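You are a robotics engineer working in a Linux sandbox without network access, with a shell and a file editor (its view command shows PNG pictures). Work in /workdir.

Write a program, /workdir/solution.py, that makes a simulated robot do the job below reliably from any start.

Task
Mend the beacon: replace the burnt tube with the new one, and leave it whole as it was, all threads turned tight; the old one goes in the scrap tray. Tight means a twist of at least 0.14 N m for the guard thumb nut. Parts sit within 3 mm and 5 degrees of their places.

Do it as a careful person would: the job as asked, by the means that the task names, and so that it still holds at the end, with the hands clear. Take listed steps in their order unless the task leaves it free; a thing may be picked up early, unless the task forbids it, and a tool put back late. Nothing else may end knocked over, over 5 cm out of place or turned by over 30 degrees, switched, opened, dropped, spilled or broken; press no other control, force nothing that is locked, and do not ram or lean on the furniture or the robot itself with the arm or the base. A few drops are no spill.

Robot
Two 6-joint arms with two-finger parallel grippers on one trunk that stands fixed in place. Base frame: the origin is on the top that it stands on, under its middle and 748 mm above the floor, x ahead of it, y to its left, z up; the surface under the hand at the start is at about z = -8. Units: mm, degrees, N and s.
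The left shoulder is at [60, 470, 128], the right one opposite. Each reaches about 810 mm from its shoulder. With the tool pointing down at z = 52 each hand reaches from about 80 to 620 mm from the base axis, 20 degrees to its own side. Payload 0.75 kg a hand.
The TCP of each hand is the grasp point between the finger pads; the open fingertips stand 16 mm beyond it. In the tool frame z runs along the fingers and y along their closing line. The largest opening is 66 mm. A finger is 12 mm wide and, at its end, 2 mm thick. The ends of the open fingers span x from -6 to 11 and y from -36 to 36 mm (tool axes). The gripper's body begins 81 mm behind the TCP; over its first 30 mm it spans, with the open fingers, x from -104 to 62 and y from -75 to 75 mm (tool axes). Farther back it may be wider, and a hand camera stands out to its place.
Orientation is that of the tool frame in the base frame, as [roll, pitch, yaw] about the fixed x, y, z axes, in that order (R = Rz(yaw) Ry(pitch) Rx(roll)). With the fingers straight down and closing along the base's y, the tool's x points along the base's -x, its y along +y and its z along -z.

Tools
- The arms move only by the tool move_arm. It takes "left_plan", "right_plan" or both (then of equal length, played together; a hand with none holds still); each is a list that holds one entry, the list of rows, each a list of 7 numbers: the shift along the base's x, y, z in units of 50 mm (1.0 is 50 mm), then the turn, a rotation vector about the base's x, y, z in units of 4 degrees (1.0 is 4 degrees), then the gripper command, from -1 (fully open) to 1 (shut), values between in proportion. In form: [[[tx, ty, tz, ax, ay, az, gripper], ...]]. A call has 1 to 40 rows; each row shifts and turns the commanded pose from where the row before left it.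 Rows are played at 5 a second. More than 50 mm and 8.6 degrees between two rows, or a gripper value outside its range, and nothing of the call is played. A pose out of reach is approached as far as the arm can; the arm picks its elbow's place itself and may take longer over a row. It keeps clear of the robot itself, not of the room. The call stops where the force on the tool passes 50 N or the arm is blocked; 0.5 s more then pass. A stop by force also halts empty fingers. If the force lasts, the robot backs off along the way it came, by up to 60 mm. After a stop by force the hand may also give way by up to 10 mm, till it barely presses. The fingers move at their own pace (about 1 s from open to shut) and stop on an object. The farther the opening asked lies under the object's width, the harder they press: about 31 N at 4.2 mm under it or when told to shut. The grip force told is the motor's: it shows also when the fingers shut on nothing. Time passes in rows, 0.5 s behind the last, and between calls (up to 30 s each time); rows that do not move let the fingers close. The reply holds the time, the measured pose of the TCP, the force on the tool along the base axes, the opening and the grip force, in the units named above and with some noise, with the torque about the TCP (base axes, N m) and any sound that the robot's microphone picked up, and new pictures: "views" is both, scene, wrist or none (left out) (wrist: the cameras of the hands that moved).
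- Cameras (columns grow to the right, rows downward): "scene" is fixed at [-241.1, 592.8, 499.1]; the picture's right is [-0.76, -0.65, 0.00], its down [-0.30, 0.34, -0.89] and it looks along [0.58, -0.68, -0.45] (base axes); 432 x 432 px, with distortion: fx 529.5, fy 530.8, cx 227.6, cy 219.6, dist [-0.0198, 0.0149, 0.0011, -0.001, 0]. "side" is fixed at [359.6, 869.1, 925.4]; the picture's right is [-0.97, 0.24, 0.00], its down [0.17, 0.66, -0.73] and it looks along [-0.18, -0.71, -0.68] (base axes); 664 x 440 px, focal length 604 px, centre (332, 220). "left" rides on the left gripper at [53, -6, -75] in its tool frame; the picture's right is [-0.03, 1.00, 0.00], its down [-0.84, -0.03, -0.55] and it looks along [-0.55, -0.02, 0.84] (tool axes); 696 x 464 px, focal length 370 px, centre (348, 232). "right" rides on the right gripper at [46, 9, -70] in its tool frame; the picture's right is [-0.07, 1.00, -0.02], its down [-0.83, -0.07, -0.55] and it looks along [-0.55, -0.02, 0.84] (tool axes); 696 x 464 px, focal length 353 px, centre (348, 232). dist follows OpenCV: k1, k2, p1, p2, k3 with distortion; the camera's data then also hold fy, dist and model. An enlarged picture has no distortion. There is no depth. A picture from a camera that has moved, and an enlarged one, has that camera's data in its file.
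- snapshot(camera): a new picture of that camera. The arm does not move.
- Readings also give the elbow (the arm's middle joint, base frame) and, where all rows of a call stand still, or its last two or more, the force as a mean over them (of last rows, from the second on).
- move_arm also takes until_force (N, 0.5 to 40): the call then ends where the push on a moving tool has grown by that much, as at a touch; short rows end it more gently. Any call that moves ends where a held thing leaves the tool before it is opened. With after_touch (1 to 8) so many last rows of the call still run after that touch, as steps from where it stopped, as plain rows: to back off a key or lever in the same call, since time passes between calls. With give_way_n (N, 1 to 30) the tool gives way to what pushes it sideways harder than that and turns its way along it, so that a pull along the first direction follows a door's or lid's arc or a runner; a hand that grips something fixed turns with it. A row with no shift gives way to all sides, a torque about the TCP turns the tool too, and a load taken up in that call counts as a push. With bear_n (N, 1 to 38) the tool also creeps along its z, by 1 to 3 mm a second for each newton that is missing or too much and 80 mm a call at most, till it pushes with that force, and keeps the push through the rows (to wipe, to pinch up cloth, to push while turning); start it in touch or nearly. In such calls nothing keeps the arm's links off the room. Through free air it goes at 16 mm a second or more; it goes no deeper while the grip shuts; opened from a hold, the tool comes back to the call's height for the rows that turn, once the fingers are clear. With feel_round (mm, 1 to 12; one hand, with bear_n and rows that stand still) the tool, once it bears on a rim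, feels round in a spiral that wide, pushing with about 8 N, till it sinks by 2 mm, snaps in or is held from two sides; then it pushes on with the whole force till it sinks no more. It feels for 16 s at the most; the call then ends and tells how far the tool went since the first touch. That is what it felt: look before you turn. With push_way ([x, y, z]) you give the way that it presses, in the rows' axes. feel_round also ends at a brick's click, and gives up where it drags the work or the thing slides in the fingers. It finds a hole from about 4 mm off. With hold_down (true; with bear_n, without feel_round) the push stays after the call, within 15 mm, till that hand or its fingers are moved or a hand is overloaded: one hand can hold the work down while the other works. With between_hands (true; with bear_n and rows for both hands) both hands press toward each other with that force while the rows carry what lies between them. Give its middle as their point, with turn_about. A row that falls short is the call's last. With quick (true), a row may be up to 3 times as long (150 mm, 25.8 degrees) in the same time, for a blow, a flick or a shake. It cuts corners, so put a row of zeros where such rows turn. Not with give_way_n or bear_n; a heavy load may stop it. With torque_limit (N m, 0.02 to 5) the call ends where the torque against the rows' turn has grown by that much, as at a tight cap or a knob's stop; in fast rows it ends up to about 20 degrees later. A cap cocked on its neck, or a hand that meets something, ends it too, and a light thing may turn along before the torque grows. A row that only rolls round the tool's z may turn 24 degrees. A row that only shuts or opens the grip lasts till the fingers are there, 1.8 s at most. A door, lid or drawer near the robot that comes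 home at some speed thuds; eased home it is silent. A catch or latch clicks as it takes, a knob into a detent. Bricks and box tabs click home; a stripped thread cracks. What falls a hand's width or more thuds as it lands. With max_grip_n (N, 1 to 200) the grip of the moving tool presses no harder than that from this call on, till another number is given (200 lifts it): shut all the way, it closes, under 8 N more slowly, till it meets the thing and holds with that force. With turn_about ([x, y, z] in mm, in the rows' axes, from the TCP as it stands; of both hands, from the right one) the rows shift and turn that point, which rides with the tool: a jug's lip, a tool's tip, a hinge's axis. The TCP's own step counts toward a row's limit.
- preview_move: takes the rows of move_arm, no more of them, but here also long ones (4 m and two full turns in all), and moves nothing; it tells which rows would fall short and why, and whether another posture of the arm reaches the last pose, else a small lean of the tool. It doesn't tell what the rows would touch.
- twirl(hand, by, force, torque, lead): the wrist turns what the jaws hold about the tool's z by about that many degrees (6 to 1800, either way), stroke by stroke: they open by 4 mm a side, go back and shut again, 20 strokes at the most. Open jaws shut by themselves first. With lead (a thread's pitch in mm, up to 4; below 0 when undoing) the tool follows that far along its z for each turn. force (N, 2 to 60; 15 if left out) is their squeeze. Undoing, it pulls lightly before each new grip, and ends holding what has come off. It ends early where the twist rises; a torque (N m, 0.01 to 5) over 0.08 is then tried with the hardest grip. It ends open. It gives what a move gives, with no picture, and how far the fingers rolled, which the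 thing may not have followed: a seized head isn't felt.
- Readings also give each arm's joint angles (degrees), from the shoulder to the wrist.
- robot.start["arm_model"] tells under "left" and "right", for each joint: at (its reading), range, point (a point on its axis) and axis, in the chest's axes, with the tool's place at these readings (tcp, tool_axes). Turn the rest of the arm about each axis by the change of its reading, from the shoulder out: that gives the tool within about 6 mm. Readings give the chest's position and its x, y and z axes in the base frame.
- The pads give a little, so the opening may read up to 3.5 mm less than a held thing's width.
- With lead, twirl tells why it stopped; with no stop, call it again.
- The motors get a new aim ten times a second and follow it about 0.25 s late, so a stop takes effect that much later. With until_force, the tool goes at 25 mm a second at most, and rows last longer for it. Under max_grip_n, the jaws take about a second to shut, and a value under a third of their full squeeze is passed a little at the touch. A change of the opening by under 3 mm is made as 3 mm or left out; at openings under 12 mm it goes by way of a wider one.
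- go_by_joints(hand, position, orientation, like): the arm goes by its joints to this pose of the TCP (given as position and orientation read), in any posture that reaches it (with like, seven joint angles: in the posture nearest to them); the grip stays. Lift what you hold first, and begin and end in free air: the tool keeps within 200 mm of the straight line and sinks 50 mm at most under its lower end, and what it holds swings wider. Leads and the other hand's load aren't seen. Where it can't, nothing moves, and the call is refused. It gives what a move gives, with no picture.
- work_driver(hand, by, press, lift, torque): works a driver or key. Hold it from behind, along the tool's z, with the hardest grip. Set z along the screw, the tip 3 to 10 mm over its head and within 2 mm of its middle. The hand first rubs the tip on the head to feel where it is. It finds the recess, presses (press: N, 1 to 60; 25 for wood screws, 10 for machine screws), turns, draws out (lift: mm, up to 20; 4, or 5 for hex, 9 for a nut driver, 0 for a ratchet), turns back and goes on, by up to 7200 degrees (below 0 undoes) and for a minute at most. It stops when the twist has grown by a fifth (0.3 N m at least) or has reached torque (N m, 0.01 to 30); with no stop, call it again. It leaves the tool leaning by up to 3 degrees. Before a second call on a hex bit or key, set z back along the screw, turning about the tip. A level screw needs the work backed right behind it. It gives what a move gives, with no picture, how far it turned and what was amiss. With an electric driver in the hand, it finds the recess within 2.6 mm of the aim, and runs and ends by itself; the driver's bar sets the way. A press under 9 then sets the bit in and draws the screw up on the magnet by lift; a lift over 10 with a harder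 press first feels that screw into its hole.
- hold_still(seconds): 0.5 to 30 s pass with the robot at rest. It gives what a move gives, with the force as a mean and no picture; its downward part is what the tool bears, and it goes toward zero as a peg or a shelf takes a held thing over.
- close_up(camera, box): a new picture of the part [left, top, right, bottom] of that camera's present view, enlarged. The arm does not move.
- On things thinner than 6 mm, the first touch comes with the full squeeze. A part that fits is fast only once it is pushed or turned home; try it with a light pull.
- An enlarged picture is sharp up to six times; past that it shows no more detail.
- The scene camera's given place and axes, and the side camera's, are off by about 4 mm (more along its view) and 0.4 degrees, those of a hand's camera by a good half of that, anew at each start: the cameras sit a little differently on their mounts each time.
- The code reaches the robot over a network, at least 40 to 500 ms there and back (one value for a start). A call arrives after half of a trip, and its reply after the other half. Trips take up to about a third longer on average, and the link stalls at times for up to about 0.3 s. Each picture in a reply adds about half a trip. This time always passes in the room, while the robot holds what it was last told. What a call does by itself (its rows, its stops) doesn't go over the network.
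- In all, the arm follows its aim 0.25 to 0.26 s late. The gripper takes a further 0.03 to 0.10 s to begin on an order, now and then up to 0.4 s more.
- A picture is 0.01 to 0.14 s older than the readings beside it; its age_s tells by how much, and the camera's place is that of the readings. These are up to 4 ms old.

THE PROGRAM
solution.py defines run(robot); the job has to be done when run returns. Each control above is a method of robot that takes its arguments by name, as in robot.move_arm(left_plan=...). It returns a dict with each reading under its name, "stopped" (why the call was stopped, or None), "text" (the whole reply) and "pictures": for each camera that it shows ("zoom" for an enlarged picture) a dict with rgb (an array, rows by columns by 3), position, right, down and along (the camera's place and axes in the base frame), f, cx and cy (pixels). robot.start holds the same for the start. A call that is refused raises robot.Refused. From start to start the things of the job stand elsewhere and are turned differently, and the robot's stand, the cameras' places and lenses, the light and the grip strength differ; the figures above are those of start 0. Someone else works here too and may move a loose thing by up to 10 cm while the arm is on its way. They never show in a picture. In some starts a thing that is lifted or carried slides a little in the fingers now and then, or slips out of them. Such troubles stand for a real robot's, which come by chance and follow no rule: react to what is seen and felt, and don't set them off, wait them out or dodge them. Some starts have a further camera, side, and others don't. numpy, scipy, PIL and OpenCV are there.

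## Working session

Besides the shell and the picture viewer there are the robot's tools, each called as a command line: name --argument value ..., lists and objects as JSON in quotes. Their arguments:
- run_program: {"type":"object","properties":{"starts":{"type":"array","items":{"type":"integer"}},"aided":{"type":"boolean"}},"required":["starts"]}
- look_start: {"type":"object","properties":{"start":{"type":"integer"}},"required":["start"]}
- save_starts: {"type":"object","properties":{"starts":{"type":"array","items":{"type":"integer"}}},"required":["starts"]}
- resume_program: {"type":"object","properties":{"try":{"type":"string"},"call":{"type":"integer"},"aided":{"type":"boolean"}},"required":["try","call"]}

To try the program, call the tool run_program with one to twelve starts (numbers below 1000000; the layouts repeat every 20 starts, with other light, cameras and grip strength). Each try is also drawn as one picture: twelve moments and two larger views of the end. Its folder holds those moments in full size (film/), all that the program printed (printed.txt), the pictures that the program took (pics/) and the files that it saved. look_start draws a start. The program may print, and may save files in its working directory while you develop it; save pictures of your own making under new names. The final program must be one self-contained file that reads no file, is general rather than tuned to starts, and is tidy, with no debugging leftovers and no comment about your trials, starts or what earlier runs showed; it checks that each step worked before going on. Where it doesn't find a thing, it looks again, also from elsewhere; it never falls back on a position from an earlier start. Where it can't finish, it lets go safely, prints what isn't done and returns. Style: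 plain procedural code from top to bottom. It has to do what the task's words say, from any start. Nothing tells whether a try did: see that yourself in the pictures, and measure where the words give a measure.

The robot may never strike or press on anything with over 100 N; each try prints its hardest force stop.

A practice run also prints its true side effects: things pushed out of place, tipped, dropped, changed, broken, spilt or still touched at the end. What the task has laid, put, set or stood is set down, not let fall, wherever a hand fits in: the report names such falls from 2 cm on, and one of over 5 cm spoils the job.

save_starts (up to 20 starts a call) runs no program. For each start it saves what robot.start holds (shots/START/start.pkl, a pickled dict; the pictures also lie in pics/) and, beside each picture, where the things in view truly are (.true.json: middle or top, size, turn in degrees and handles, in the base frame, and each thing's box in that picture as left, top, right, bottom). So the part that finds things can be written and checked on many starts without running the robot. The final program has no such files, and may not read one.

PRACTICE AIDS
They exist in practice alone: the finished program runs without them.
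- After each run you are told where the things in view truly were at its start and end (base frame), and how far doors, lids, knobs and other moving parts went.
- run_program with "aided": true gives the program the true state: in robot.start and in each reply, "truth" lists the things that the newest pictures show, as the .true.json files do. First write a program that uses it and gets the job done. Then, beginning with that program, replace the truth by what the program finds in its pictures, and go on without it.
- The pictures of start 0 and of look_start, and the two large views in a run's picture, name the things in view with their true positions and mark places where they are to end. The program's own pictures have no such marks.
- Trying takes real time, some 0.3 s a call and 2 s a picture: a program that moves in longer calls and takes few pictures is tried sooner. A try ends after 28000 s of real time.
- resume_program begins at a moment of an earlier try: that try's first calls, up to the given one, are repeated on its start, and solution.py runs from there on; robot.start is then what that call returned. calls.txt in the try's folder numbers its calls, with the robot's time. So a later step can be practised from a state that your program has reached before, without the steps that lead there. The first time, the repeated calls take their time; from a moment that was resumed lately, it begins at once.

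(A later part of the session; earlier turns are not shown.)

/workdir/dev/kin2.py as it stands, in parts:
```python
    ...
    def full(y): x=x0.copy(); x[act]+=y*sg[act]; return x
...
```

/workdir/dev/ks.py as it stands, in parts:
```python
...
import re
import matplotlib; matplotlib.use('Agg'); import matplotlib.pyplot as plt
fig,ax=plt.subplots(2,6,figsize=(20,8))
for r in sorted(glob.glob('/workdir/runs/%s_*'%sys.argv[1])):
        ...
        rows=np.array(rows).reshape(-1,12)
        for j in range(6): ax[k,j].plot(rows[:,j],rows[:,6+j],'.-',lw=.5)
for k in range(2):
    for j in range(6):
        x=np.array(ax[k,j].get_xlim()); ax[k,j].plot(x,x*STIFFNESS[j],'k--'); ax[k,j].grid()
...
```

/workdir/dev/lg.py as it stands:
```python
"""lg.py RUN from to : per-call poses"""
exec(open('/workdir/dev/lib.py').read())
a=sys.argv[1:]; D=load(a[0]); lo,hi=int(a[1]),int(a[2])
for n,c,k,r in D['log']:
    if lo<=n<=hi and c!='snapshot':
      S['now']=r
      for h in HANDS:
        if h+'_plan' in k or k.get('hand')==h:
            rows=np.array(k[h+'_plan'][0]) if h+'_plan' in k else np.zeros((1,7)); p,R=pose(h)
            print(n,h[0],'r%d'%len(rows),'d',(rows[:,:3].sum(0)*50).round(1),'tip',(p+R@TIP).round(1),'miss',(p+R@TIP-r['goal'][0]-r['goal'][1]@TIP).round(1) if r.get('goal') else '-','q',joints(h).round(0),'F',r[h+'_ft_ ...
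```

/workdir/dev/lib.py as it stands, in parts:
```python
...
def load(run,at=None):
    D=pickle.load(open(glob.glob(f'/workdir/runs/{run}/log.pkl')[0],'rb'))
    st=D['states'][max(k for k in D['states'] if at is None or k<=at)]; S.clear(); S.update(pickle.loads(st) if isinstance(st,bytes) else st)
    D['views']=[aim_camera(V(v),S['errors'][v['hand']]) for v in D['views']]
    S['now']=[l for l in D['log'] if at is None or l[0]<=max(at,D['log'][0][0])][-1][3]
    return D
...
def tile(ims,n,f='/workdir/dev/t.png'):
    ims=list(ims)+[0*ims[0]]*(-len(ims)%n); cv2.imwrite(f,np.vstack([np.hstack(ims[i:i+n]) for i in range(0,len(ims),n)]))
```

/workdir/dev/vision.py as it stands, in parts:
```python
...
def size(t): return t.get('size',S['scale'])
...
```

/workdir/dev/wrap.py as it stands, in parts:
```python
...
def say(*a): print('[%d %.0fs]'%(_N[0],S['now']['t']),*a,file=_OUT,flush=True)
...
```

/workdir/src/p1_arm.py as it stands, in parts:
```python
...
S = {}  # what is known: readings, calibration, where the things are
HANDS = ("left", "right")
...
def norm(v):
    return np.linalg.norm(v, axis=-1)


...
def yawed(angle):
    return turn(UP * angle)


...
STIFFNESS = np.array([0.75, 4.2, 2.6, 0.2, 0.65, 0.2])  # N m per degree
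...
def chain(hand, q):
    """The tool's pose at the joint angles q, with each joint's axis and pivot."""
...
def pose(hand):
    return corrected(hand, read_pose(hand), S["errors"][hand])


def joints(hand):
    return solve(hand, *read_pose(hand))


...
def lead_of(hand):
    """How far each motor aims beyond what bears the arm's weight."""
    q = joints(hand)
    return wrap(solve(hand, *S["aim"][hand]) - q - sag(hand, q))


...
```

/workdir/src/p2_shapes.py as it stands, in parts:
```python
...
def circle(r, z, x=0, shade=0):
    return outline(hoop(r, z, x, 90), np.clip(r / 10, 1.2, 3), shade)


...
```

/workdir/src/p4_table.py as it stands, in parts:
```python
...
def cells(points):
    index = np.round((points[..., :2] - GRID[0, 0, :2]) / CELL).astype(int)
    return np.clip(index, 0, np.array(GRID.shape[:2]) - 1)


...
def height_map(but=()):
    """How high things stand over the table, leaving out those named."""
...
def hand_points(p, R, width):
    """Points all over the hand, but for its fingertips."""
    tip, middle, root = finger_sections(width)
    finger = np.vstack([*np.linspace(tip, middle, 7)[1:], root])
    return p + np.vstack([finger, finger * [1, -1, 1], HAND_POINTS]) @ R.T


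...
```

View /workdir/dev/t.png

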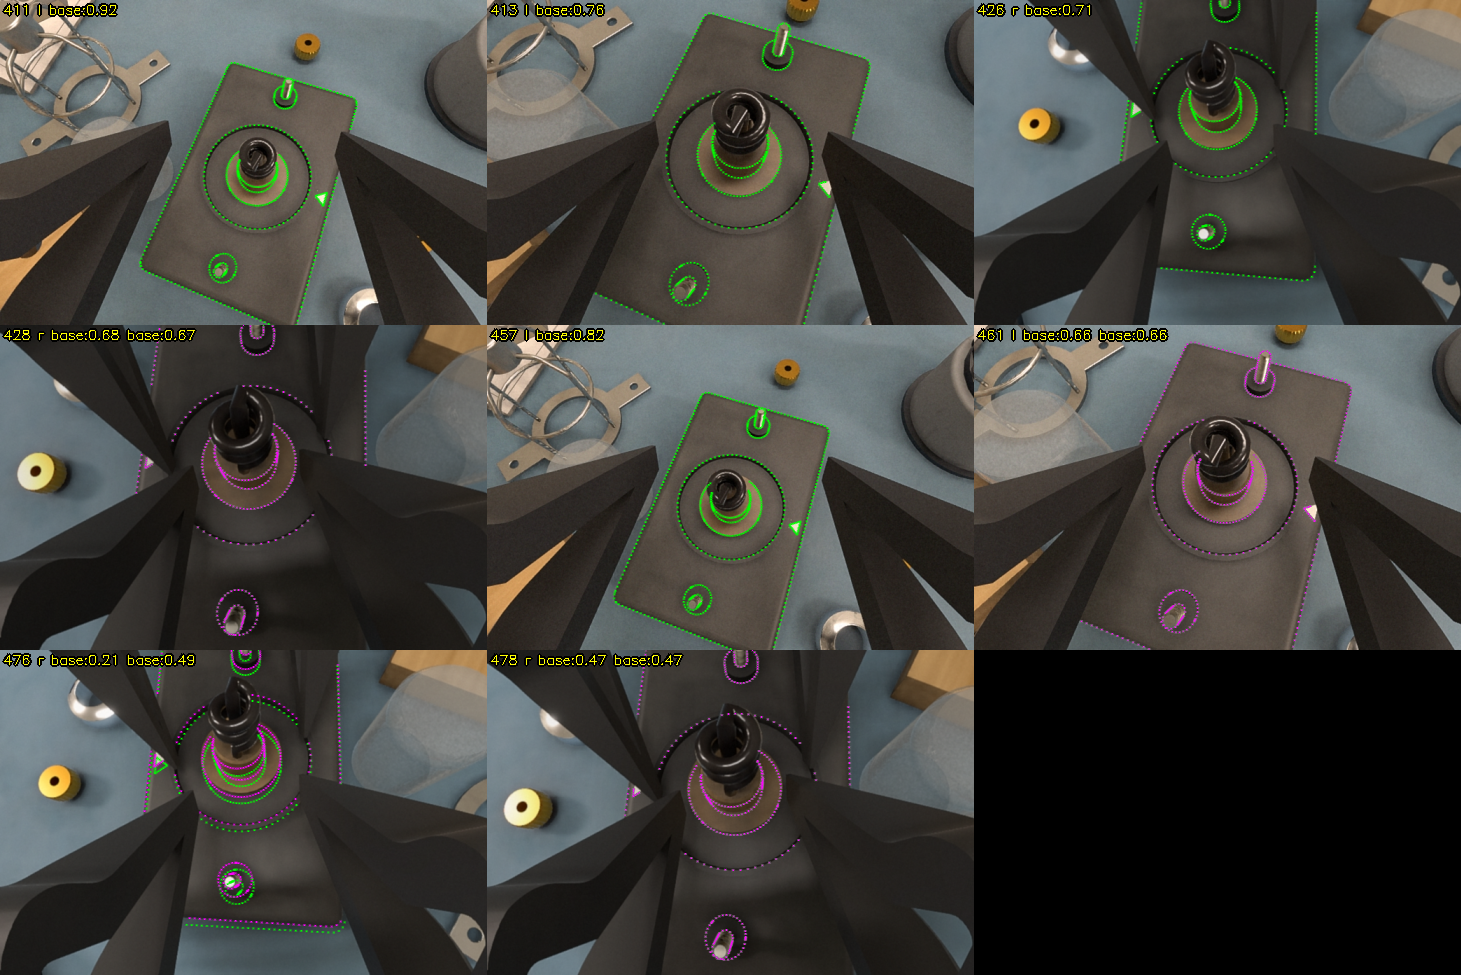

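```bash
cd /workdir && cat >> dev/lib.py <<'E'
def plot(series,size=(300,300),title=''):
    im=np.full((size[1],size[0],3),255,np.uint8); A=np.vstack([s for s in series if len(s)]); lo,hi=A.min(0),A.max(0); hi=hi+1e-6
    f=lambda p:np.c_[10+(p[:,0]-lo[0])/(hi[0]-lo[0])*(size[0]-20),size[1]-10-(p[:,1]-lo[1])/(hi[1]-lo[1])*(size[1]-40)].astype(np.int32)
    z=f(np.zeros((1,2)))[0]; cv2.line(im,(int(z[0]),0),(int(z[0]),size[1]),(200,200,200)); cv2.line(im,(0,int(z[1])),(size[0],int(z[1])),(200,200,200))
    rg=np.random.RandomState(1)
    for s in series:
        c=tuple(int(x) for x in rg.randint(0,200,3))
        if len(s):
            cv2.polylines(im,[f(s)],False,c,1,cv2.LINE_AA)
            for p in f(s): cv2.circle(im,tuple(int(x) for x in p),2,c,-1)
    cv2.putText(im,title+' x %.1f..%.1f y %.1f..%.1f'%(lo[0],hi[0],lo[1],hi[1]),(3,14),0,.4,(0,0,0)); return im
E
python - <<'E'
s=open('/workdir/dev/ks.py').read()
s=s.replace("import matplotlib; matplotlib.use('Agg'); import matplotlib.pyplot as plt\nfig,ax=plt.subplots(2,6,figsize=(20,8))","P={(k,j):[] for k in range(2) for j in range(6)}")
s=s.replace("ax[k,j].plot(rows[:,j],rows[:,6+j],'.-',lw=.5)","P[k,j].append(rows[:,[j,6+j]])")
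s=s[:s.index("for k in range(2):\n    for j")]+"""
ims=[]
for (k,j),v in P.items():
    x=np.vstack(v)[:,0]; x=np.array([x.min(),x.max()]); ims.append(plot(v+[np.c_[x,x*STIFFNESS[j]]],(260,300),str((k,j))))
tile(ims,6)
"""
open('/workdir/dev/ks.py','w').write(s)
E
python dev/ks.py 034
```

```text
start11 433 left stopped in row 4 (left hand): the arm was blocked (hand on something o off before 35 rows [41, 46, 52, 52]
_start6 446 right stopped in row 3 (right hand): the arm was blocked; the commanded pose off before 127 rows [132, 136, 136]
_start8 422 left stopped in row 5 (left hand): the arm was blocked (hand on something o off before 45 rows [50, 55, 60, 66, 66]
```

View /workdir/dev/t.png

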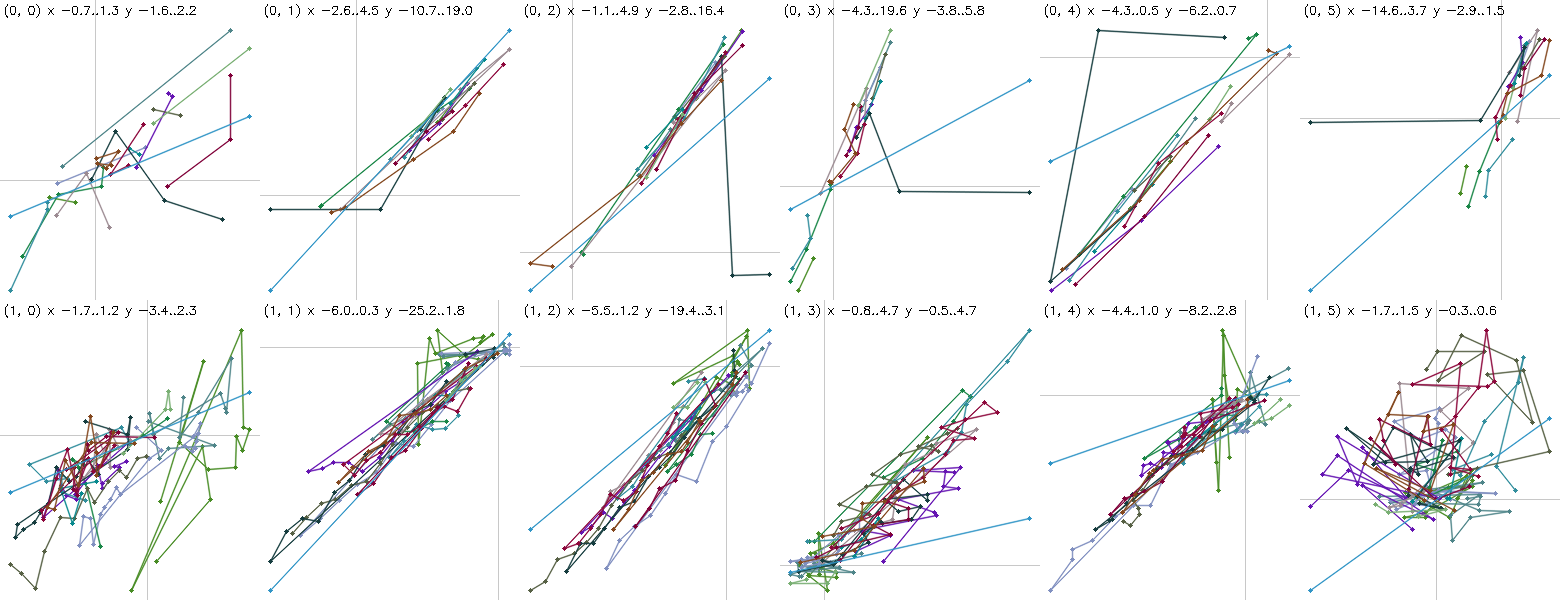

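```bash
cd /workdir && cat > dev/ks2.py <<'E'
exec(open('/workdir/dev/lib.py').read())
import re
A={}
for r in sorted(glob.glob('/workdir/runs/%s_*'%sys.argv[1])):
    txt=open(r+'/say.txt').read()
    a=[int(x) for x in re.findall(r'\[(\d+) \d+s\] MARK pull_tube',txt)]; b=[int(x) for x in re.findall(r'\[(\d+) \d+s\]   pull_tube',txt)]
    ph=[int(x) for x in re.findall(r'\[(\d+) \d+s\]   push_home',txt)]
    D=load(r.split('/')[-1])
    for tag,lo,hi in [('pull',*x) for x in zip(a,b)]+[('push',x-14,x) for x in ph]:
      for k,h in enumerate(HANDS):
        rows=[];Fs=[]
        for n,c,kw,rep in D['log']:
            if lo<n<=hi and h+'_plan' in kw and n in D['states']:
                S['now']=rep; S['aim']=D['states'][n]['aim']
                q=joints(h); p,R,axes,piv=chain(h,q); lead=lead_of(h)
                F=np.array(rep[h+'_ft_force'])
                tau=np.cross(axes,p-piv)@F/1000+axes@rep[h+'_ft_torque']
                off=norm(S['aim'][h][0]-p)
                if off>12 and norm(F)>8: rows.append(np.r_[lead,-tau]); Fs.append((yawed(-q[0])@F).round(0).tolist()+[rep.get('heard') or ''])
        A.setdefault((tag,h if tag=='pull' else ''),[]).extend(rows)
        if tag=='push' and rows: print(r[-7:],h,Fs[-4:])
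for k,v in A.items():
    v=np.array(v); print(k,len(v),[(round(float(v[:,j]@v[:,6+j]/(v[:,j]@v[:,j])),2),round(float(np.polyfit(v[:,j],v[:,6+j],1)[0]),2),round(float(np.corrcoef(v[:,j],v[:,6+j])[0,1]),2)) for j in range(6)])
E
python dev/ks2.py 034; python dev/lg.py 034_start8 412 424 | cut -c1-260;  python dev/lg.py 034_start11 428 434 | cut -c1-300; python dev/lg.py 034_start19 466 512 | cut -c1-200
```

```text
start11 left [[2.0, 0.0, 14.0, 'pop'], [5.0, -0.0, 18.0, 'pop'], [8.0, -2.0, 20.0, 'snap'], [4.0, -1.0, 31.0, 'snap']]
start12 left [[3.0, 3.0, 24.0, 'pop'], [1.0, 3.0, 28.0, 'pop'], [6.0, 2.0, 26.0, 'snap'], [3.0, 2.0, 46.0, 'snap']]
start13 left [[0.0, -1.0, 16.0, 'pop'], [3.0, -2.0, 20.0, 'pop'], [2.0, -0.0, 19.0, 'snap'], [6.0, -2.0, 30.0, 'snap']]
start17 right [[8.0, 2.0, 15.0, 'pop'], [9.0, 3.0, 15.0, 'snap'], [8.0, 3.0, 23.0, 'snap']]
start18 left [[4.0, 2.0, 20.0, 'pop'], [2.0, 2.0, 24.0, 'pop'], [6.0, 0.0, 27.0, 'snap'], [5.0, 0.0, 38.0, 'snap']]
start19 left [[3.0, 2.0, 18.0, 'pop'], [3.0, 1.0, 20.0, 'pop'], [9.0, 1.0, 21.0, 'snap'], [4.0, 1.0, 30.0, 'snap']]
_start6 left [[3.0, -2.0, 19.0, 'pop'], [5.0, -3.0, 22.0, 'pop'], [11.0, -3.0, 19.0, 'snap'], [5.0, -3.0, 33.0, 'snap']]
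_start7 left [[5.0, -2.0, 11.0, 'snap'], [9.0, -3.0, 21.0, 'snap']]
_start8 left [[10.0, 2.0, 12.0, 'snap'], [7.0, 1.0, 19.0, 'snap']]
_start9 left [[1.0, -1.0, 25.0, 'snap']]
('pull', 'left') 46 [(1.35, 1.33, 0.87), (3.64, 3.87, 0.94), (3.71, 3.99, 0.98), (0.87, 0.86, 0.96), (1.48, 1.4, 0.97), (0.45, 0.44, 0.89)]
('pull', 'right') 116 [(1.27, 1.04, 0.68), (3.46, 3.28, 0.94), (4.07, 3.24, 0.94), (0.83, 0.76, 0.91), (1.65, 1.5, 0.88), (0.06, 0.06, 0.22)]
('push', '') 34 [(1.57, 1.6, 0.88), (3.92, 4.37, 0.89), (3.77, 2.96, 0.85), (1.09, 1.09, 0.92), (1.47, 0.43, 0.25), (0.27, 0.28, 0.82)]
413 l r1 d [ 0.3 -0.5 -5.1] tip [244.7  86.3  48.3] miss [ 0.3  0.3 -0.6] q [-42.  31. 103. -61.  59. -57.] F [0.0, -0.6, 1.7] T -0.06 w 60.1 0.1  
414 l r1 d [-4.4 -2.4 -5.1] tip [244.5  86.1  43.8] miss [0.1 0.2 0.5] q [-42.  31. 103. -61.  58. -56.] F [0.7, -0.3, 2.9] T -0.08 w 60.1 0.0  
415 l r1 d [-0.4 -0.2 -5.1] tip [244.4  85.   39.2] miss [ 0.  -1.   0.4] q [-42.  32. 103. -62.  58. -55.] F [0.9, 0.2, 2.0] T -0.08 w 60.1 0.0  
416 l r1 d [ 4.4  3.3 -5. ] tip [244.2  86.5  33.6] miss [-0.2  0.5 -0.7] q [-42.  33. 103. -62.  58. -54.] F [0.1, -1.4, 2.4] T -0.05 w 60.1 0.1  
417 l r1 d [-1.6 -1.3 -5.1] tip [245.3  84.6  31.9] miss [ 0.9 -1.3  3.4] q [-42.  33. 103. -63.  57. -53.] F [-0.1, -1.9, 5.8] T -0.05 w 60.1 0.2  
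418 l r1 d [-1.5  1.6 -5.3] tip [244.5  84.3  31.7] miss [ 0.1 -1.6  4.8] q [-42.  33. 103. -63.  57. -53.] F [-0.3, 0.5, 10.2] T 0.06 w 60.1 0.2  
419 l r1 d [-0.5  1.4 -4.8] tip [244.7  83.5  31.5] miss [ 0.3 -2.5  4.8] q [-42.  33. 103. -63.  57. -53.] F [-2.1, 1.3, 15.6] T -0.03 w 60.1 0.0  
420 l r4 d [-1.  11.1 -4.8] tip [245.4  86.4  31.1] miss - q [-42.  33. 103. -60.  57. -54.] F [0.4, -7.0, 15.2] T 0.35 w 59.2 0.2  
421 l r5 d [  0.3  15.2 -16.5] tip [245.9  86.4  30.5] miss - q [-43.  33. 103. -59.  56. -54.] F [0.8, -14.7, 28.4] T 0.58 w 58.3 0.1  
422 l r5 d [ -1.5  14.4 -15.5] tip [246.3  85.8  30.9] miss - q [-43.  32. 102. -58.  56. -55.] F [-0.1, 0.0, 0.6] T 0.04 w 59.8 0.1 stopped in row 5 (left hand): the arm was blocked (hand on something outside); the commanded pose is now the measured one 
423 r r2 d [0. 0. 0.] tip [ 308.1 -328.1  319.9] miss - q [ 29.   0.  69.   3. 111.  32.] F [1.1, -0.3, -0.8] T 0.03 w 36.9 0.1  
424 r r31 d [-103.8  323.7 -199.6] tip [191.4  11.1 126.5] miss [-1.7 -1.6 -0.7] q [  80.   17.   99.  -34.   31. -122.] F [-0.6, -5.4, 0.0] T -0.1 w 36.9 0.1  
428 l r1 d [ 5.   3.  -4.8] tip [195.1 164.8  38. ] miss [-0.4 -0.5 -0.4] q [-37.  14. 133. -77.  50. -48.] F [-0.7, -0.2, 4.9] T 0.02 w 61.1 0.7  
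429 l r1 d [ 0.4  0.3 -4.8] tip [195.7 164.4  37.9] miss [ 0.2 -0.8  4.9] q [-37.  14. 133. -78.  51. -47.] F [-3.8, 5.2, 15.4] T 0.25 w 60.9 0.1  
430 l r1 d [-6.5 -1.9 -3.7] tip [195.9 164.4  37.8] miss [ 0.4 -0.8  4.9] q [-36.  15. 133. -79.  51. -46.] F [-2.1, 16.8, 25.6] T 0.0 w 60.3 0.0  
431 l r3 d [-3.8  9.9 -4.4] tip [195.8 164.6  37.6] miss - q [-37.  14. 133. -76.  49. -49.] F [3.2, -10.0, 13.9] T 0.22 w 60.1 0.1  
432 l r4 d [  1.3  13.4 -12. ] tip [195.5 164.7  37.8] miss - q [-37.  14. 132. -76.  49. -50.] F [-0.9, -20.4, 26.0] T 0.79 w 59.8 0.1  
433 l r4 d [ -3.9  11.2 -11. ] tip [195.7 164.4  37.7] miss - q [-38.  13. 132. -75.  49. -51.] F [0.4, 0.8, 1.6] T 0.03 w 60.5 0.1 stopped in row 4 (left hand): the arm was blocked (hand on something outside); the commanded pose is now the measured one 
434 r r2 d [0. 0. 0.] tip [ 303.1 -327.4  320.1] miss - q [ 30.  -0.  70.   3. 110.  28.] F [0.8, 0.3, 1.1] T -0.01 w 37.0 0.2  
466 r r3 d [2.6 1.5 7.5] tip [202.5  74.   43.8] miss - q [ 69.  36.  89.  50.  22. 113.] F [-7.1, -18.9, -22.7] T 0.78 w 21.1 32.9  
467 r r3 d [2.5 1.4 7.5] tip [203.2  75.2  44.6] miss - q [ 69.  36.  89.  51.  21. 113.] F [-8.5, -18.2, -25.3] T 0.66 w 21.1 33.4  
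468 r r3 d [2.5 1.3 7.6] tip [203.8  76.   45.5] miss - q [ 69.  36.  89.  52.  21. 113.] F [-10.1, -19.0, -25.9] T 0.73 w 21.1 33.1  
469 r r3 d [2.5 1.1 7.6] tip [203.9  76.1  45.6] miss - q [ 69.  36.  89.  52.  21. 113.] F [-10.4, -22.4, -28.1] T 0.76 w 21.3 32.8  
470 r r3 d [2.5 1.  7.7] tip [204.1  76.3  45.8] miss - q [ 69.  36.  89.  52.  21. 113.] F [-9.8, -20.7, -31.1] T 0.62 w 21.3 32.6  
471 r r14 d [ -36.1  -22.8 -102.3] tip [204.6  77.9  46.5] miss - q [ 69.  36.  89.  51.  21. 114.] F [0.6, 1.8, -5.0] T 0.06 w 21.3 33.0  
472 r r2 d [0. 0. 0.] tip [203.3  76.6  45.3] miss - q [ 69.  36.  89.  51.  21. 114.] F [-0.2, -2.3, -1.4] T 0.0 w 37.3 0.0  
473 r r5 d [  8.1 -93.4  26.4] tip [208.4 -11.3  71.9] miss [-2.5  2.  -3. ] q [ 63.  22. 105.  52.  25. 104.] F [2.7, 6.3, -2.3] T -0.11 w 37.3 0.0  
474 l r8 d [ 12.1 -32.8  48.1] tip [208.   73.1  40.6] miss - q [-55.  21. 121. -84.  32. -54.] F [0.7, -1.5, -1.5] T -0.03 w 60.5 0.0  
475 l r4 d [ 3.2 -2.4 75.3] tip [208.   72.3 109.1] miss [-0.  -0.7 -1.5] q [-55.  11. 116. -63.  35. -79.] F [0.8, 0.9, -4.5] T 0.07 w 60.5 0.0  
476 l r16 d [128.4 306.2 209.5] tip [328.2 381.8 314.5] miss [1.5 1.8 0.5] q [-19.   1.  71.   4. 109. -18.] F [-4.1, 1.6, -5.1] T 0.03 w 60.5 0.1  
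477 r r16 d [ 100.1 -302.3  236.8] tip [ 305.9 -328.3  312.1] miss [-0.8  1.7 -1.9] q [ 30.   0.  71.   1. 107.  28.] F [-4.8, -1.9, -4.1] T -0.04 w 37.3 0.0  
478 l r16 d [-133.4 -303.  -220.7] tip [204.4  72.4 110.9] miss [ 1.1 -1.4  6. ] q [-54.  10. 118. -70.  35. -75.] F [1.0, 1.4, 0.7] T -0.08 w 60.5 0.0  
480 l r3 d [  0.4   4.6 -49.3] tip [205.   74.5  62.1] miss [-1.4 -0.3 -0.8] q [-54.  18. 121. -83.  34. -60.] F [1.5, -0.6, 2.2] T -0.1 w 60.5 0.1  
482 l r1 d [ 1.3  0.2 -5.1] tip [207.4  74.8  55.9] miss [ 1.2  0.1 -1.2] q [-53.  19. 122. -85.  34. -56.] F [0.4, 0.3, 0.7] T -0.03 w 60.5 0.0  
483 l r1 d [-3.1 -0.5 -4.6] tip [206.4  75.2  51.8] miss [0.3 0.5 0.8] q [-53.  19. 122. -86.  34. -55.] F [0.6, -1.4, 2.4] T 0.03 w 60.5 0.1  
484 l r1 d [-1.3 -0.8 -4.9] tip [206.3  74.2  47.3] miss [ 0.2 -0.5  0.5] q [-54.  20. 122. -88.  34. -53.] F [1.3, -0.6, 2.6] T -0.06 w 60.5 0.0  
485 l r1 d [ 0.9  0.5 -5.2] tip [206.2  75.   41.6] miss [ 0.1  0.3 -0.7] q [-53.  21. 122. -90.  34. -51.] F [0.7, -0.8, 3.1] T 0.02 w 60.5 0.0  
486 l r1 d [-1.5 -1.  -3.9] tip [205.1  72.2  41.7] miss [-1.  -2.5  5. ] q [-54.  22. 122. -92.  35. -49.] F [1.3, -0.8, 6.6] T 0.02 w 60.5 0.0  
487 l r1 d [ 2.4  2.4 -4.4] tip [204.4  72.6  41.1] miss [-1.8 -2.1  4.4] q [-54.  22. 122. -91.  35. -50.] F [-2.4, 2.1, 11.0] T -0.06 w 60.5 0.1  
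488 l r3 d [-2.   9.3 -6.6] tip [203.1  77.9  38.4] miss - q [-54.  21. 122. -87.  34. -51.] F [-0.7, -1.2, 12.5] T -0.1 w 60.5 0.1  
489 l r5 d [ -3.1  10.7 -16.3] tip [203.2  78.1  38.3] miss - q [-54.  21. 122. -87.  34. -51.] F [-0.1, -1.4, 28.2] T -0.16 w 60.5 0.1  
490 l r4 d [ -2.8  11.1 -13. ] tip [203.   79.7  38.2] miss - q [-54.  21. 122. -86.  34. -52.] F [-1.5, 0.3, 43.3] T 0.04 w 60.5 0.0  
491 r r2 d [0. 0. 0.] tip [ 306.  -328.3  312.1] miss - q [ 30.   0.  71.   0. 107.  28.] F [-4.1, -1.5, -4.6] T -0.1 w 37.3 0.1  
492 r r15 d [ -98.2  307.6 -171.1] tip [214.2 -13.1 139. ] miss [1.5 1.2 2.4] q [ 62.  15. 100.  40.  33. 118.] F [-2.0, -4.1, -0.5] T 0.17 w 37.3 0.1  
493 r r4 d [ -6.   56.  -64.7] tip [207.8  41.9  76.5] miss [ 0.1 -0.4  3.1] q [ 67.  28.  94.  46.  24. 114.] F [-1.9, -4.7, 0.4] T 0.02 w 37.3 0.1  
495 r r3 d [ -2.2  20.7 -22.4] tip [205.1  62.6  52.6] miss [-0.6  0.1 -1.1] q [ 68.  34.  91.  48.  22. 113.] F [-3.4, -5.4, 1.0] T 0.03 w 37.3 0.0  
497 r r1 d [ 0.4  3.8 -3.2] tip [205.8  66.6  49.1] miss [ 0.3  0.2 -0.2] q [ 68.  34.  90.  49.  21. 113.] F [-2.8, -5.3, 1.9] T 0.01 w 37.3 0.0  
498 r r1 d [-0.5  3.4 -3.6] tip [205.   69.4  45.7] miss [-0.1 -0.5  0.3] q [ 69.  35.  90.  49.  21. 113.] F [-2.5, -4.4, 1.9] T 0.05 w 37.3 0.1  
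499 r r1 d [-0.1  3.5 -3.6] tip [204.7  73.5  43.3] miss [-0.2  0.6  1.3] q [ 69.  36.  89.  50.  21. 111.] F [-1.5, -6.9, 4.9] T 0.08 w 37.3 0.7  
500 r r1 d [ 0.1  1.2 -3.2] tip [205.2  75.4  43. ] miss [0.5 0.7 2.9] q [ 69.  36.  89.  49.  21. 112.] F [-2.4, -10.0, 5.0] T 0.15 w 37.5 0.8  
501 r r1 d [-1.4 -0.8 -3. ] tip [205.3  75.5  42.5] miss [0.5 0.9 2.4] q [ 69.  36.  88.  47.  22. 115.] F [-2.8, -10.2, 5.9] T 0.12 w 37.5 0.3  
502 r r1 d [-0.3 -1.1 -2.6] tip [204.9  75.7  42.3] miss [0.1 1.  2.1] q [ 69.  37.  88.  47.  22. 115.] F [-2.3, -10.4, 8.2] T 0.0 w 37.3 0.3  
503 r r1 d [-0.2 -0.8 -1.9] tip [204.9  75.6  42.3] miss [0.1 1.  2.1] q [ 69.  37.  88.  45.  22. 116.] F [-1.7, -10.2, 8.3] T 0.08 w 37.5 0.8  
504 r r1 d [ 6.5 -7.4 -7.4] tip [205.1  75.5  42.1] miss [0.3 0.9 1.9] q [ 69.  37.  88.  49.  22. 113.] F [-1.6, -3.1, 12.4] T 0.17 w 37.5 1.1  
505 r r2 d [0. 0. 0.] tip [206.5  75.8  42.4] miss - q [ 69.  37.  88.  49.  21. 114.] F [-0.5, -0.6, 9.2] T 0.18 w 30.5 33.7  
506 r r5 d [ 9.2 13.5 42.8] tip [205.5  77.6  47.9] miss - q [ 69.  36.  88.  49.  22. 114.] F [-3.4, -4.4, -4.6] T 0.09 w 21.3 32.7  
507 r r3 d [2.7 2.2 7.3] tip [205.4  77.6  47.9] miss - q [ 69.  36.  88.  49.  22. 113.] F [-5.3, -6.1, -8.0] T -0.01 w 21.3 33.3  
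508 r r3 d [2.7 2.  7.3] tip [205.7  77.6  48.1] miss - q [ 69.  36.  88.  49.  22. 114.] F [-4.3, -9.3, -7.2] T 0.24 w 21.3 33.3  
509 r r3 d [2.7 1.9 7.4] tip [217.9  87.1  71.6] miss - q [ 68.  35.  87.  50.  21. 114.] F [-2.4, -1.9, -3.8] T 0.0 w 21.3 32.8  
510 r r3 d [ -7.   -2.4 -14.5] tip [216.8  87.1  71.9] miss - q [ 68.  35.  87.  50.  21. 114.] F [-0.1, 1.8, -0.6] T -0.08 w 21.3 32.9  
511 r r5 d [  8.2 -94.6  28. ] tip [227.   -4.8  99.5] miss [ 2.9 -1.6 -1.5] q [ 61.  20. 101.  46.  28. 112.] F [3.4, 5.0, -0.9] T -0.11 w 21.3 33.2  
512 l r7 d [  6.2 -28.5  44.8] tip [202.7  80.5  38.3] miss - q [-54.  21. 122. -85.  34. -53.] F [-0.1, -1.6, -0.8] T -0.01 w 60.5 0.1  
```

```bash
cd /workdir && cat > dev/jump.py <<'E'
"""jump.py RUNPREFIX: things that moved while not held; slides in the fingers"""
exec(open('/workdir/dev/lib.py').read())
for r in sorted(glob.glob('/workdir/runs/%s_*'%sys.argv[1])):
    try: D=pickle.load(open(r+'/log.pkl','rb'))
    except Exception: continue
    last={}; near={}
    for n,c,k,rep in D['log']:
        tips=[np.array(rep[h+'_position']) for h in HANDS]
        for name,(p,_) in last.items(): near[name]=min(near.get(name,999),min(norm(p-t) for t in tips))
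        if c!='snapshot': continue
        for t in rep.get('truth') or []:
            name=t['name']
            if 'nut' in name or 'centre' not in t: continue
            p=np.array(t['centre'])
            if name in last and norm(p-last[name][0])>12 and near[name]>(75 if 'base' not in name else 0): print(r.split('/')[-1],last[name][1],n,name,last[name][0],p,'hand came within %.0f'%near[name])
            last[name]=p,n; near[name]=999
    st=D['states']; ks=sorted(st)
    for a,b in zip(ks,ks[1:]):
        if isinstance(st[a],bytes): continue
        for h,t in st[a].get('held',{}).items():
            u=st[b]['held'].get(h)
            if u and (norm(u['p']-t['p'])>3.5 or norm(u['R'][:,2]-t['R'][:,2])>.07): print('   slide',r.split('/')[-1],b,t['name'],(u['p']-t['p']).round(1),round(float(np.degrees(norm(u['R'][:,2]-t['R'][:,2]))),1))
E
python dev/jump.py 034; python dev/jump.py '03[0-3]' | grep -v slide; python dev/jump.py '02?' | grep -v slide | head -20
```

```text
034_start10 67 69 new tube [274. 224.  39.] [ 95. 101.  36.] hand came within 216
034_start10 474 490 leaflet [512. -22. 139.] [543. -39. 139.] hand came within 161
034_start10 492 494 burnt tube [ 272. -216.  229.] [ 147. -153.  229.] hand came within 142
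034_start10 494 496 burnt tube [ 147. -153.  229.] [ 308. -143.  224.] hand came within 146
034_start11 459 462 burnt tube [ 293. -114.  224.] [249. -48.  48.] hand came within 171
034_start12 74 78 new tube [234. 480.  33.] [410. 373.  51.] hand came within 199
034_start12 78 93 fuse bin [441. 617.  54.] [446. 646.  54.] hand came within 239
034_start12 469 472 burnt tube [175. -70. 216.] [195.  14.  42.] hand came within 172
034_start13 67 69 new tube [185. 320.  38.] [299. 213.  35.] hand came within 157
034_start13 511 514 burnt tube [ 320. -295.  226.] [ 382. -249.   52.] hand came within 171
   slide 034_start13 745 dome [ 4.7  0.2 -1.8] 6.0
034_start15 120 124 new tube [ 27. 241.  32.] [ 75. -93.  48.] hand came within 120
034_start15 535 537 burnt tube [ 174. -250.  236.] [ 254. -249.  221.] hand came within 77
034_start15 537 539 burnt tube [ 254. -249.  221.] [ 135. -185.  226.] hand came within 125
034_start15 539 541 burnt tube [ 135. -185.  226.] [ 260. -235.  222.] hand came within 128
034_start15 541 543 burnt tube [ 260. -235.  222.] [ 144. -167.  225.] hand came within 124
034_start15 543 546 burnt tube [ 144. -167.  225.] [266. 255.  48.] hand came within 450
   slide 034_start15 365 guard [19.3 -0.7 -3.8] 14.3
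   slide 034_start15 546 burnt tube [-1.8 -0.3 -3. ] 12.4
034_start17 458 461 burnt tube [ 290. -259.  222.] [ 342. -202.   46.] hand came within 171
   slide 034_start17 70 new tube [ 2.7 -0.1  3.4] 1.4
034_start18 66 70 new tube [397.  46.  27.] [347. 290.  33.] hand came within 87
034_start18 70 81 fuse bin [543. 412.  62.] [515. 472.  62.] hand came within 255
034_start18 135 137 new tube [187. 316.  36.] [359. 273.  53.] hand came within 172
034_start18 550 553 burnt tube [ 270. -207.  222.] [ 316. -141.   48.] hand came within 173
034_start19 67 69 new tube [316. 388.  37.] [418. 313.  33.] hand came within 127
034_start19 516 519 burnt tube [ 194. -266.  238.] [ 205. -251.   51.] hand came within 165
   slide 034_start19 516 burnt tube [-0.9  0.2 -2. ] 7.1
   slide 034_start19 730 dome [ 3.8 -0.6 -0.2] 5.0
034_start6 500 503 burnt tube [ 201. -221.  239.] [ 219. -202.   50.] hand came within 172
   slide 034_start6 500 burnt tube [ 0.7 -0.2 -2.8] 11.6
034_start7 68 70 new tube [215. 338.  35.] [280. 169.  47.] hand came within 182
034_start7 512 515 burnt tube [ 248. -267.  235.] [ 261. -257.   44.] hand came within 161
   slide 034_start7 512 burnt tube [-0.4 -0.3 -3.8] 0.9
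034_start8 67 69 new tube [259. 220.  29.] [101. 151.  42.] hand came within 172
034_start8 444 447 burnt tube [ 301. -254.  218.] [ 364. -202.   44.] hand came within 165
034_start9 67 69 new tube [264. -72.  32.] [279. 115.  41.] hand came within 188
034_start9 508 511 burnt tube [ 136. -229.  236.] [ 145. -202.   51.] hand came within 163
   slide 034_start9 508 burnt tube [-3.5 -0.6 -1.5] 12.1
   slide 034_start9 511 burnt tube [-3.1 -0.2  3.1] 7.2
030_start1 65 69 new tube [270. 100.  43.] [103. -48.  38.] hand came within 109
030_start1 173 179 beacon base [225. -34.  27.] [ 190. -106.   27.] hand came within 73
030_start2 201 205 beacon base [153. 199.  25.] [103. 182.  25.] hand came within 77
030_start3 66 68 new tube [165. 282.  35.] [ 82. 110.  49.] hand came within 181
030_start3 181 187 beacon base [240.   5.  22.] [227.   2.  22.] hand came within 64
030_start4 66 68 new tube [276. 250.  35.] [294. 115.  36.] hand came within 134
030_start4 463 466 burnt tube [ 300. -250.  224.] [ 360. -192.   51.] hand came within 170
030_start4 528 532 beacon base [151. 179.  25.] [393. 452.  25.] hand came within 88
030_start4 528 532 leaflet [463. 181. 126.] [478. 177. 126.] hand came within 280
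030_start4 593 598 leaflet [478. 177. 126.] [533. 190. 132.] hand came within 145
030_start4 605 609 leaflet [525. 189. 126.] [505. 183. 144.] hand came within 198
030_start4 609 613 leaflet [505. 183. 144.] [453. 179. 126.] hand came within 206
030_start4 626 642 leaflet [457. 176. 126.] [439. 161. 126.] hand came within 109
030_start5 68 72 new tube [407. 136.  32.] [119. 105.  31.] hand came within 117
030_start5 429 465 beacon base [247.  64.  20.] [264.  65.  20.] hand came within 27
030_start5 467 502 beacon base [264.  65.  20.] [276.  65.  24.] hand came within 27
030_start5 537 540 burnt tube [ 349. -300.  227.] [ 363. -290.   43.] hand came within 153
030_start5 583 585 new tube [264.  65.  84.] [231. 133. 269.] hand came within 201
030_start5 585 587 new tube [231. 133. 269.] [286.  62.  84.] hand came within 206
032_start1 279 284 beacon base [224. -34.  27.] [209. -40.  27.] hand came within 73
033_start1 121 126 beacon base [231. -35.  27.] [217. -44.  27.] hand came within 74
033_start2 96 103 beacon base [154. 205.  25.] [146. 222.  25.] hand came within 71
033_start2 169 173 beacon base [124. 222.  25.] [ 85. 187.  25.] hand came within 73
033_start2 209 213 beacon base [ 80. 208.  25.] [ 83. 227.  25.] hand came within 67
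033_start2 559 563 beacon base [ 78. 222.  25.] [ 66. 224.  25.] hand came within 64
033_start2 563 569 beacon base [ 66. 224.  25.] [ 53. 227.  25.] hand came within 63
033_start2 569 575 beacon base [ 53. 227.  25.] [ 40. 230.  25.] hand came within 63
033_start2 575 581 beacon base [ 40. 230.  25.] [ 28. 234.  25.] hand came within 63
033_start2 590 595 beacon base [ 28. 234.  25.] [ 15. 243.  25.] hand came within 63
020_start14 103 105 new tube [360. -47.  31.] [140. 109.  56.] hand came within 266
020_start14 314 317 wire guard [303. 178. 165.] [131. 234.  60.] hand came within 190
020_start14 348 351 amber dome [302. 178. 142.] [432. 145.  54.] hand came within 136
020_start14 377 380 clear inner lens [303. 177. 125.] [433. 337.  48.] hand came within 208
020_start14 414 417 reflector ring [303. 178. 101.] [313. 324.  25.] hand came within 144
020_start2 173 177 beacon base [157. 198.  25.] [ 98. 163.  25.] hand came within 75
021_start2 182 185 beacon base [157. 198.  25.] [122. 191.  26.] hand came within 74
021_start2 190 193 beacon base [122. 191.  25.] [100. 169.  25.] hand came within 72
021_start2 198 201 beacon base [101. 174.  25.] [ 91. 155.  25.] hand came within 70
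023_start14 479 481 burnt tube [306. 109. 152.] [ 260. -234.  221.] hand came within 102
023_start14 481 484 burnt tube [ 260. -234.  221.] [ 306. -169.   47.] hand came within 172
025_start14 678 681 reflector ring [315. 323.  30.] [301. 188. 104.] hand came within 81
025_start14 735 738 clear inner lens [434. 341.  52.] [299. 187. 127.] hand came within 90
025_start14 776 779 amber dome [434. 147.  54.] [301. 189. 143.] hand came within 106
025_start14 821 824 wire guard [133. 232.  66.] [299. 190. 172.] hand came within 149
027_start14 973 979 wire guard [303. 179.  89.] [314. 188.  83.] hand came within 77
027_start14 1041 1049 beacon base [315. 191.  24.] [309. 206.  24.] hand came within 77
027_start14 1041 1049 amber dome [316. 191.  69.] [310. 204.  69.] hand came within 77
027_start14 1041 1049 wire guard [315. 192.  83.] [309. 206.  83.] hand came within 82
```

```bash
cd /workdir && python dev/lg.py 034_start12 74 93 | cut -c1-200; python - <<'E'
exec(open('/workdir/dev/lib.py').read())
for s in (6,7,8,9,10,11,12,13,15,17,18,19):
    T={}
    for f in glob.glob(f'/workdir/shots/{s}/pics/*.true.json'):
        j=json.load(open(f)); j=j if isinstance(j,list) else j.get('things') or list(j.values())[-1]
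        for t in j: T[t['name']]=t
    D=pickle.load(open(f'/workdir/runs/034_start{s}/log.pkl','rb')); seen={}
    for n,c,k,rep in D['log'][:52]:
        for t in rep.get('truth') or []: seen[t['name']]=t
    print(s,[(k,T[k]['centre'],t['centre']) for k,t in seen.items() if k in T and 'centre' in t and 'nut' not in k and norm(np.subtract(T[k]['centre'],t['centre']))>5])
D=load('034_start12',76)
h=height_map(); im=cv2.applyColorMap(np.uint8(h.clip(0,255)),cv2.COLORMAP_JET); im=cv2.resize(im,None,fx=4,fy=4,interpolation=0)
for n,c,k,r in D['log']:
    if n in (75,77,80):
        S['now']=r; p,R=pose('left')
        for x in np.vstack([hand_points(p,R,30),chain('left',joints('left'))[3]]): cv2.circle(im,tuple(int(a*4) for a in cells(x)[::-1]),2,(255,255,255),-1)
        print(n,chain('left',joints('left'))[3][2:4].round(0))
cv2.imwrite('/workdir/dev/t.png',im[::-1,::-1])
E
```

```text
75 l r8 d [ -3.6   0.3 190.1] tip [243.8 467.9 224.1] miss [-0.8 -0.4 -0.8] q [ 38.  -8. 110. -32. 113. -45.] F [-1.8, 0.3, -2.7] T 0.01 w 21.6 17.9  
76 l r24 d [177.4 -98.8   0.5] tip [419.2 369.7 224.2] miss [0.1 1.2 2.4] q [ 11.  20.  84. -51. 102. 117.] F [-5.9, -0.6, -1.7] T 0.07 w 21.6 17.6  
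77 l r8 d [  -3.4   -4.2 -186.8] tip [420.2 365.1  40.3] miss [ 1.2 -3.4  4.3] q [ 10.  37.  98. -51.  83. 142.] F [0.2, -0.6, 4.6] T -0.03 w 21.6 18.1  
79 l r1 d [ 5.1  7.8 -5.6] tip [419.9 366.5  33.1] miss [ 0.6 -2.5  0.9] q [ 10.  38.  98. -50.  82. 142.] F [-4.7, -1.7, 4.2] T -0.01 w 21.6 17.7  
80 l r1 d [-0.5  2.4 -7.8] tip [419.5 371.3  23.6] miss [ 0.1  2.2 -1.5] q [ 11.  39.  98. -50.  82. 142.] F [-4.5, -1.4, 3.7] T -0.02 w 21.6 17.3  
81 l r1 d [-5.  -6.1 -5.9] tip [420.6 368.8  22.1] miss [ 1.2 -0.4  2.8] q [ 10.  40.  98. -51.  82. 143.] F [1.8, 0.8, 4.8] T -0.05 w 21.6 17.5  
82 l r1 d [-1.1  2.9 -1.8] tip [418.7 367.8  21.1] miss [-0.7 -1.3  1.9] q [ 10.  40.  98. -50.  82. 143.] F [-2.8, -2.3, 6.2] T 0.04 w 21.6 18.3  
83 l r1 d [ 4.8  2.2 -1.2] tip [418.4 370.6  14.1] miss [-0.9  1.5 -5.1] q [ 11.  41.  98. -50.  82. 143.] F [-1.8, -1.7, 1.9] T -0.03 w 21.6 18.3  
84 l r1 d [-3.9 -4.8 -3.9] tip [421.  370.4  13.4] miss [1.6 1.2 1.9] q [ 11.  41.  98. -51.  81. 144.] F [3.7, 1.6, 4.5] T -0.04 w 21.6 18.0  
85 l r1 d [-1.7 -1.1 -2.2] tip [421.  370.4  13.6] miss [1.7 1.2 2.3] q [ 11.  41.  98. -51.  81. 145.] F [1.7, 1.6, 8.0] T 0.02 w 21.6 17.8  
86 l r1 d [-1.5 -1.2 -2.2] tip [420.9 370.4  13.5] miss [1.5 1.2 2.3] q [ 11.  41.  98. -51.  81. 144.] F [1.3, 1.4, 8.0] T -0.05 w 21.6 18.1  
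87 l r2 d [7.3 5.  9.8] tip [420.9 370.4  13.2] miss - q [ 11.  41.  98. -51.  81. 144.] F [-0.9, -1.0, 1.4] T 0.0 w 21.6 17.9  
88 l r2 d [0. 0. 0.] tip [420.7 370.3  13.4] miss - q [ 11.  41.  98. -51.  81. 144.] F [0.2, -1.6, 0.4] T 0.0 w 37.6 0.0  
89 l r2 d [ 2.   0.7 15.2] tip [419.8 370.5  22.4] miss [-0.9  0.2 -3. ] q [ 11.  40.  98. -51.  82. 143.] F [2.2, 0.3, -4.3] T 0.06 w 37.6 0.0  
90 l r4 d [-1.   0.1 62.9] tip [418.7 371.1  85.9] miss [-2.   0.9 -0.8] q [ 11.  32.  96. -50.  88. 135.] F [-0.9, -1.1, -4.2] T 0.05 w 37.6 0.0  
91 l r2 d [0. 0. 0.] tip [419.2 371.5  86.6] miss - q [ 11.  32.  96. -50.  88. 135.] F [0.1, 0.2, -3.5] T -0.09 w 65.6 0.0  
92 l r16 d [-18.3   4.4  36.6] tip [398.2 381.2 121.8] miss [1.  3.3 0.6] q [-15.  12.  95.   3.  75.   3.] F [6.6, -1.7, 0.3] T -0.01 w 65.6 0.0  
6 []
7 []
8 []
9 []
10 []
11 []
12 []
13 []
15 []
17 []
18 []
19 []
75 [[ 27. 445. 431.]
 [258. 625. 366.]]
77 [[241. 502. 373.]
 [450. 539. 160.]]
80 [[251. 506. 364.]
 [452. 544. 145.]]
```

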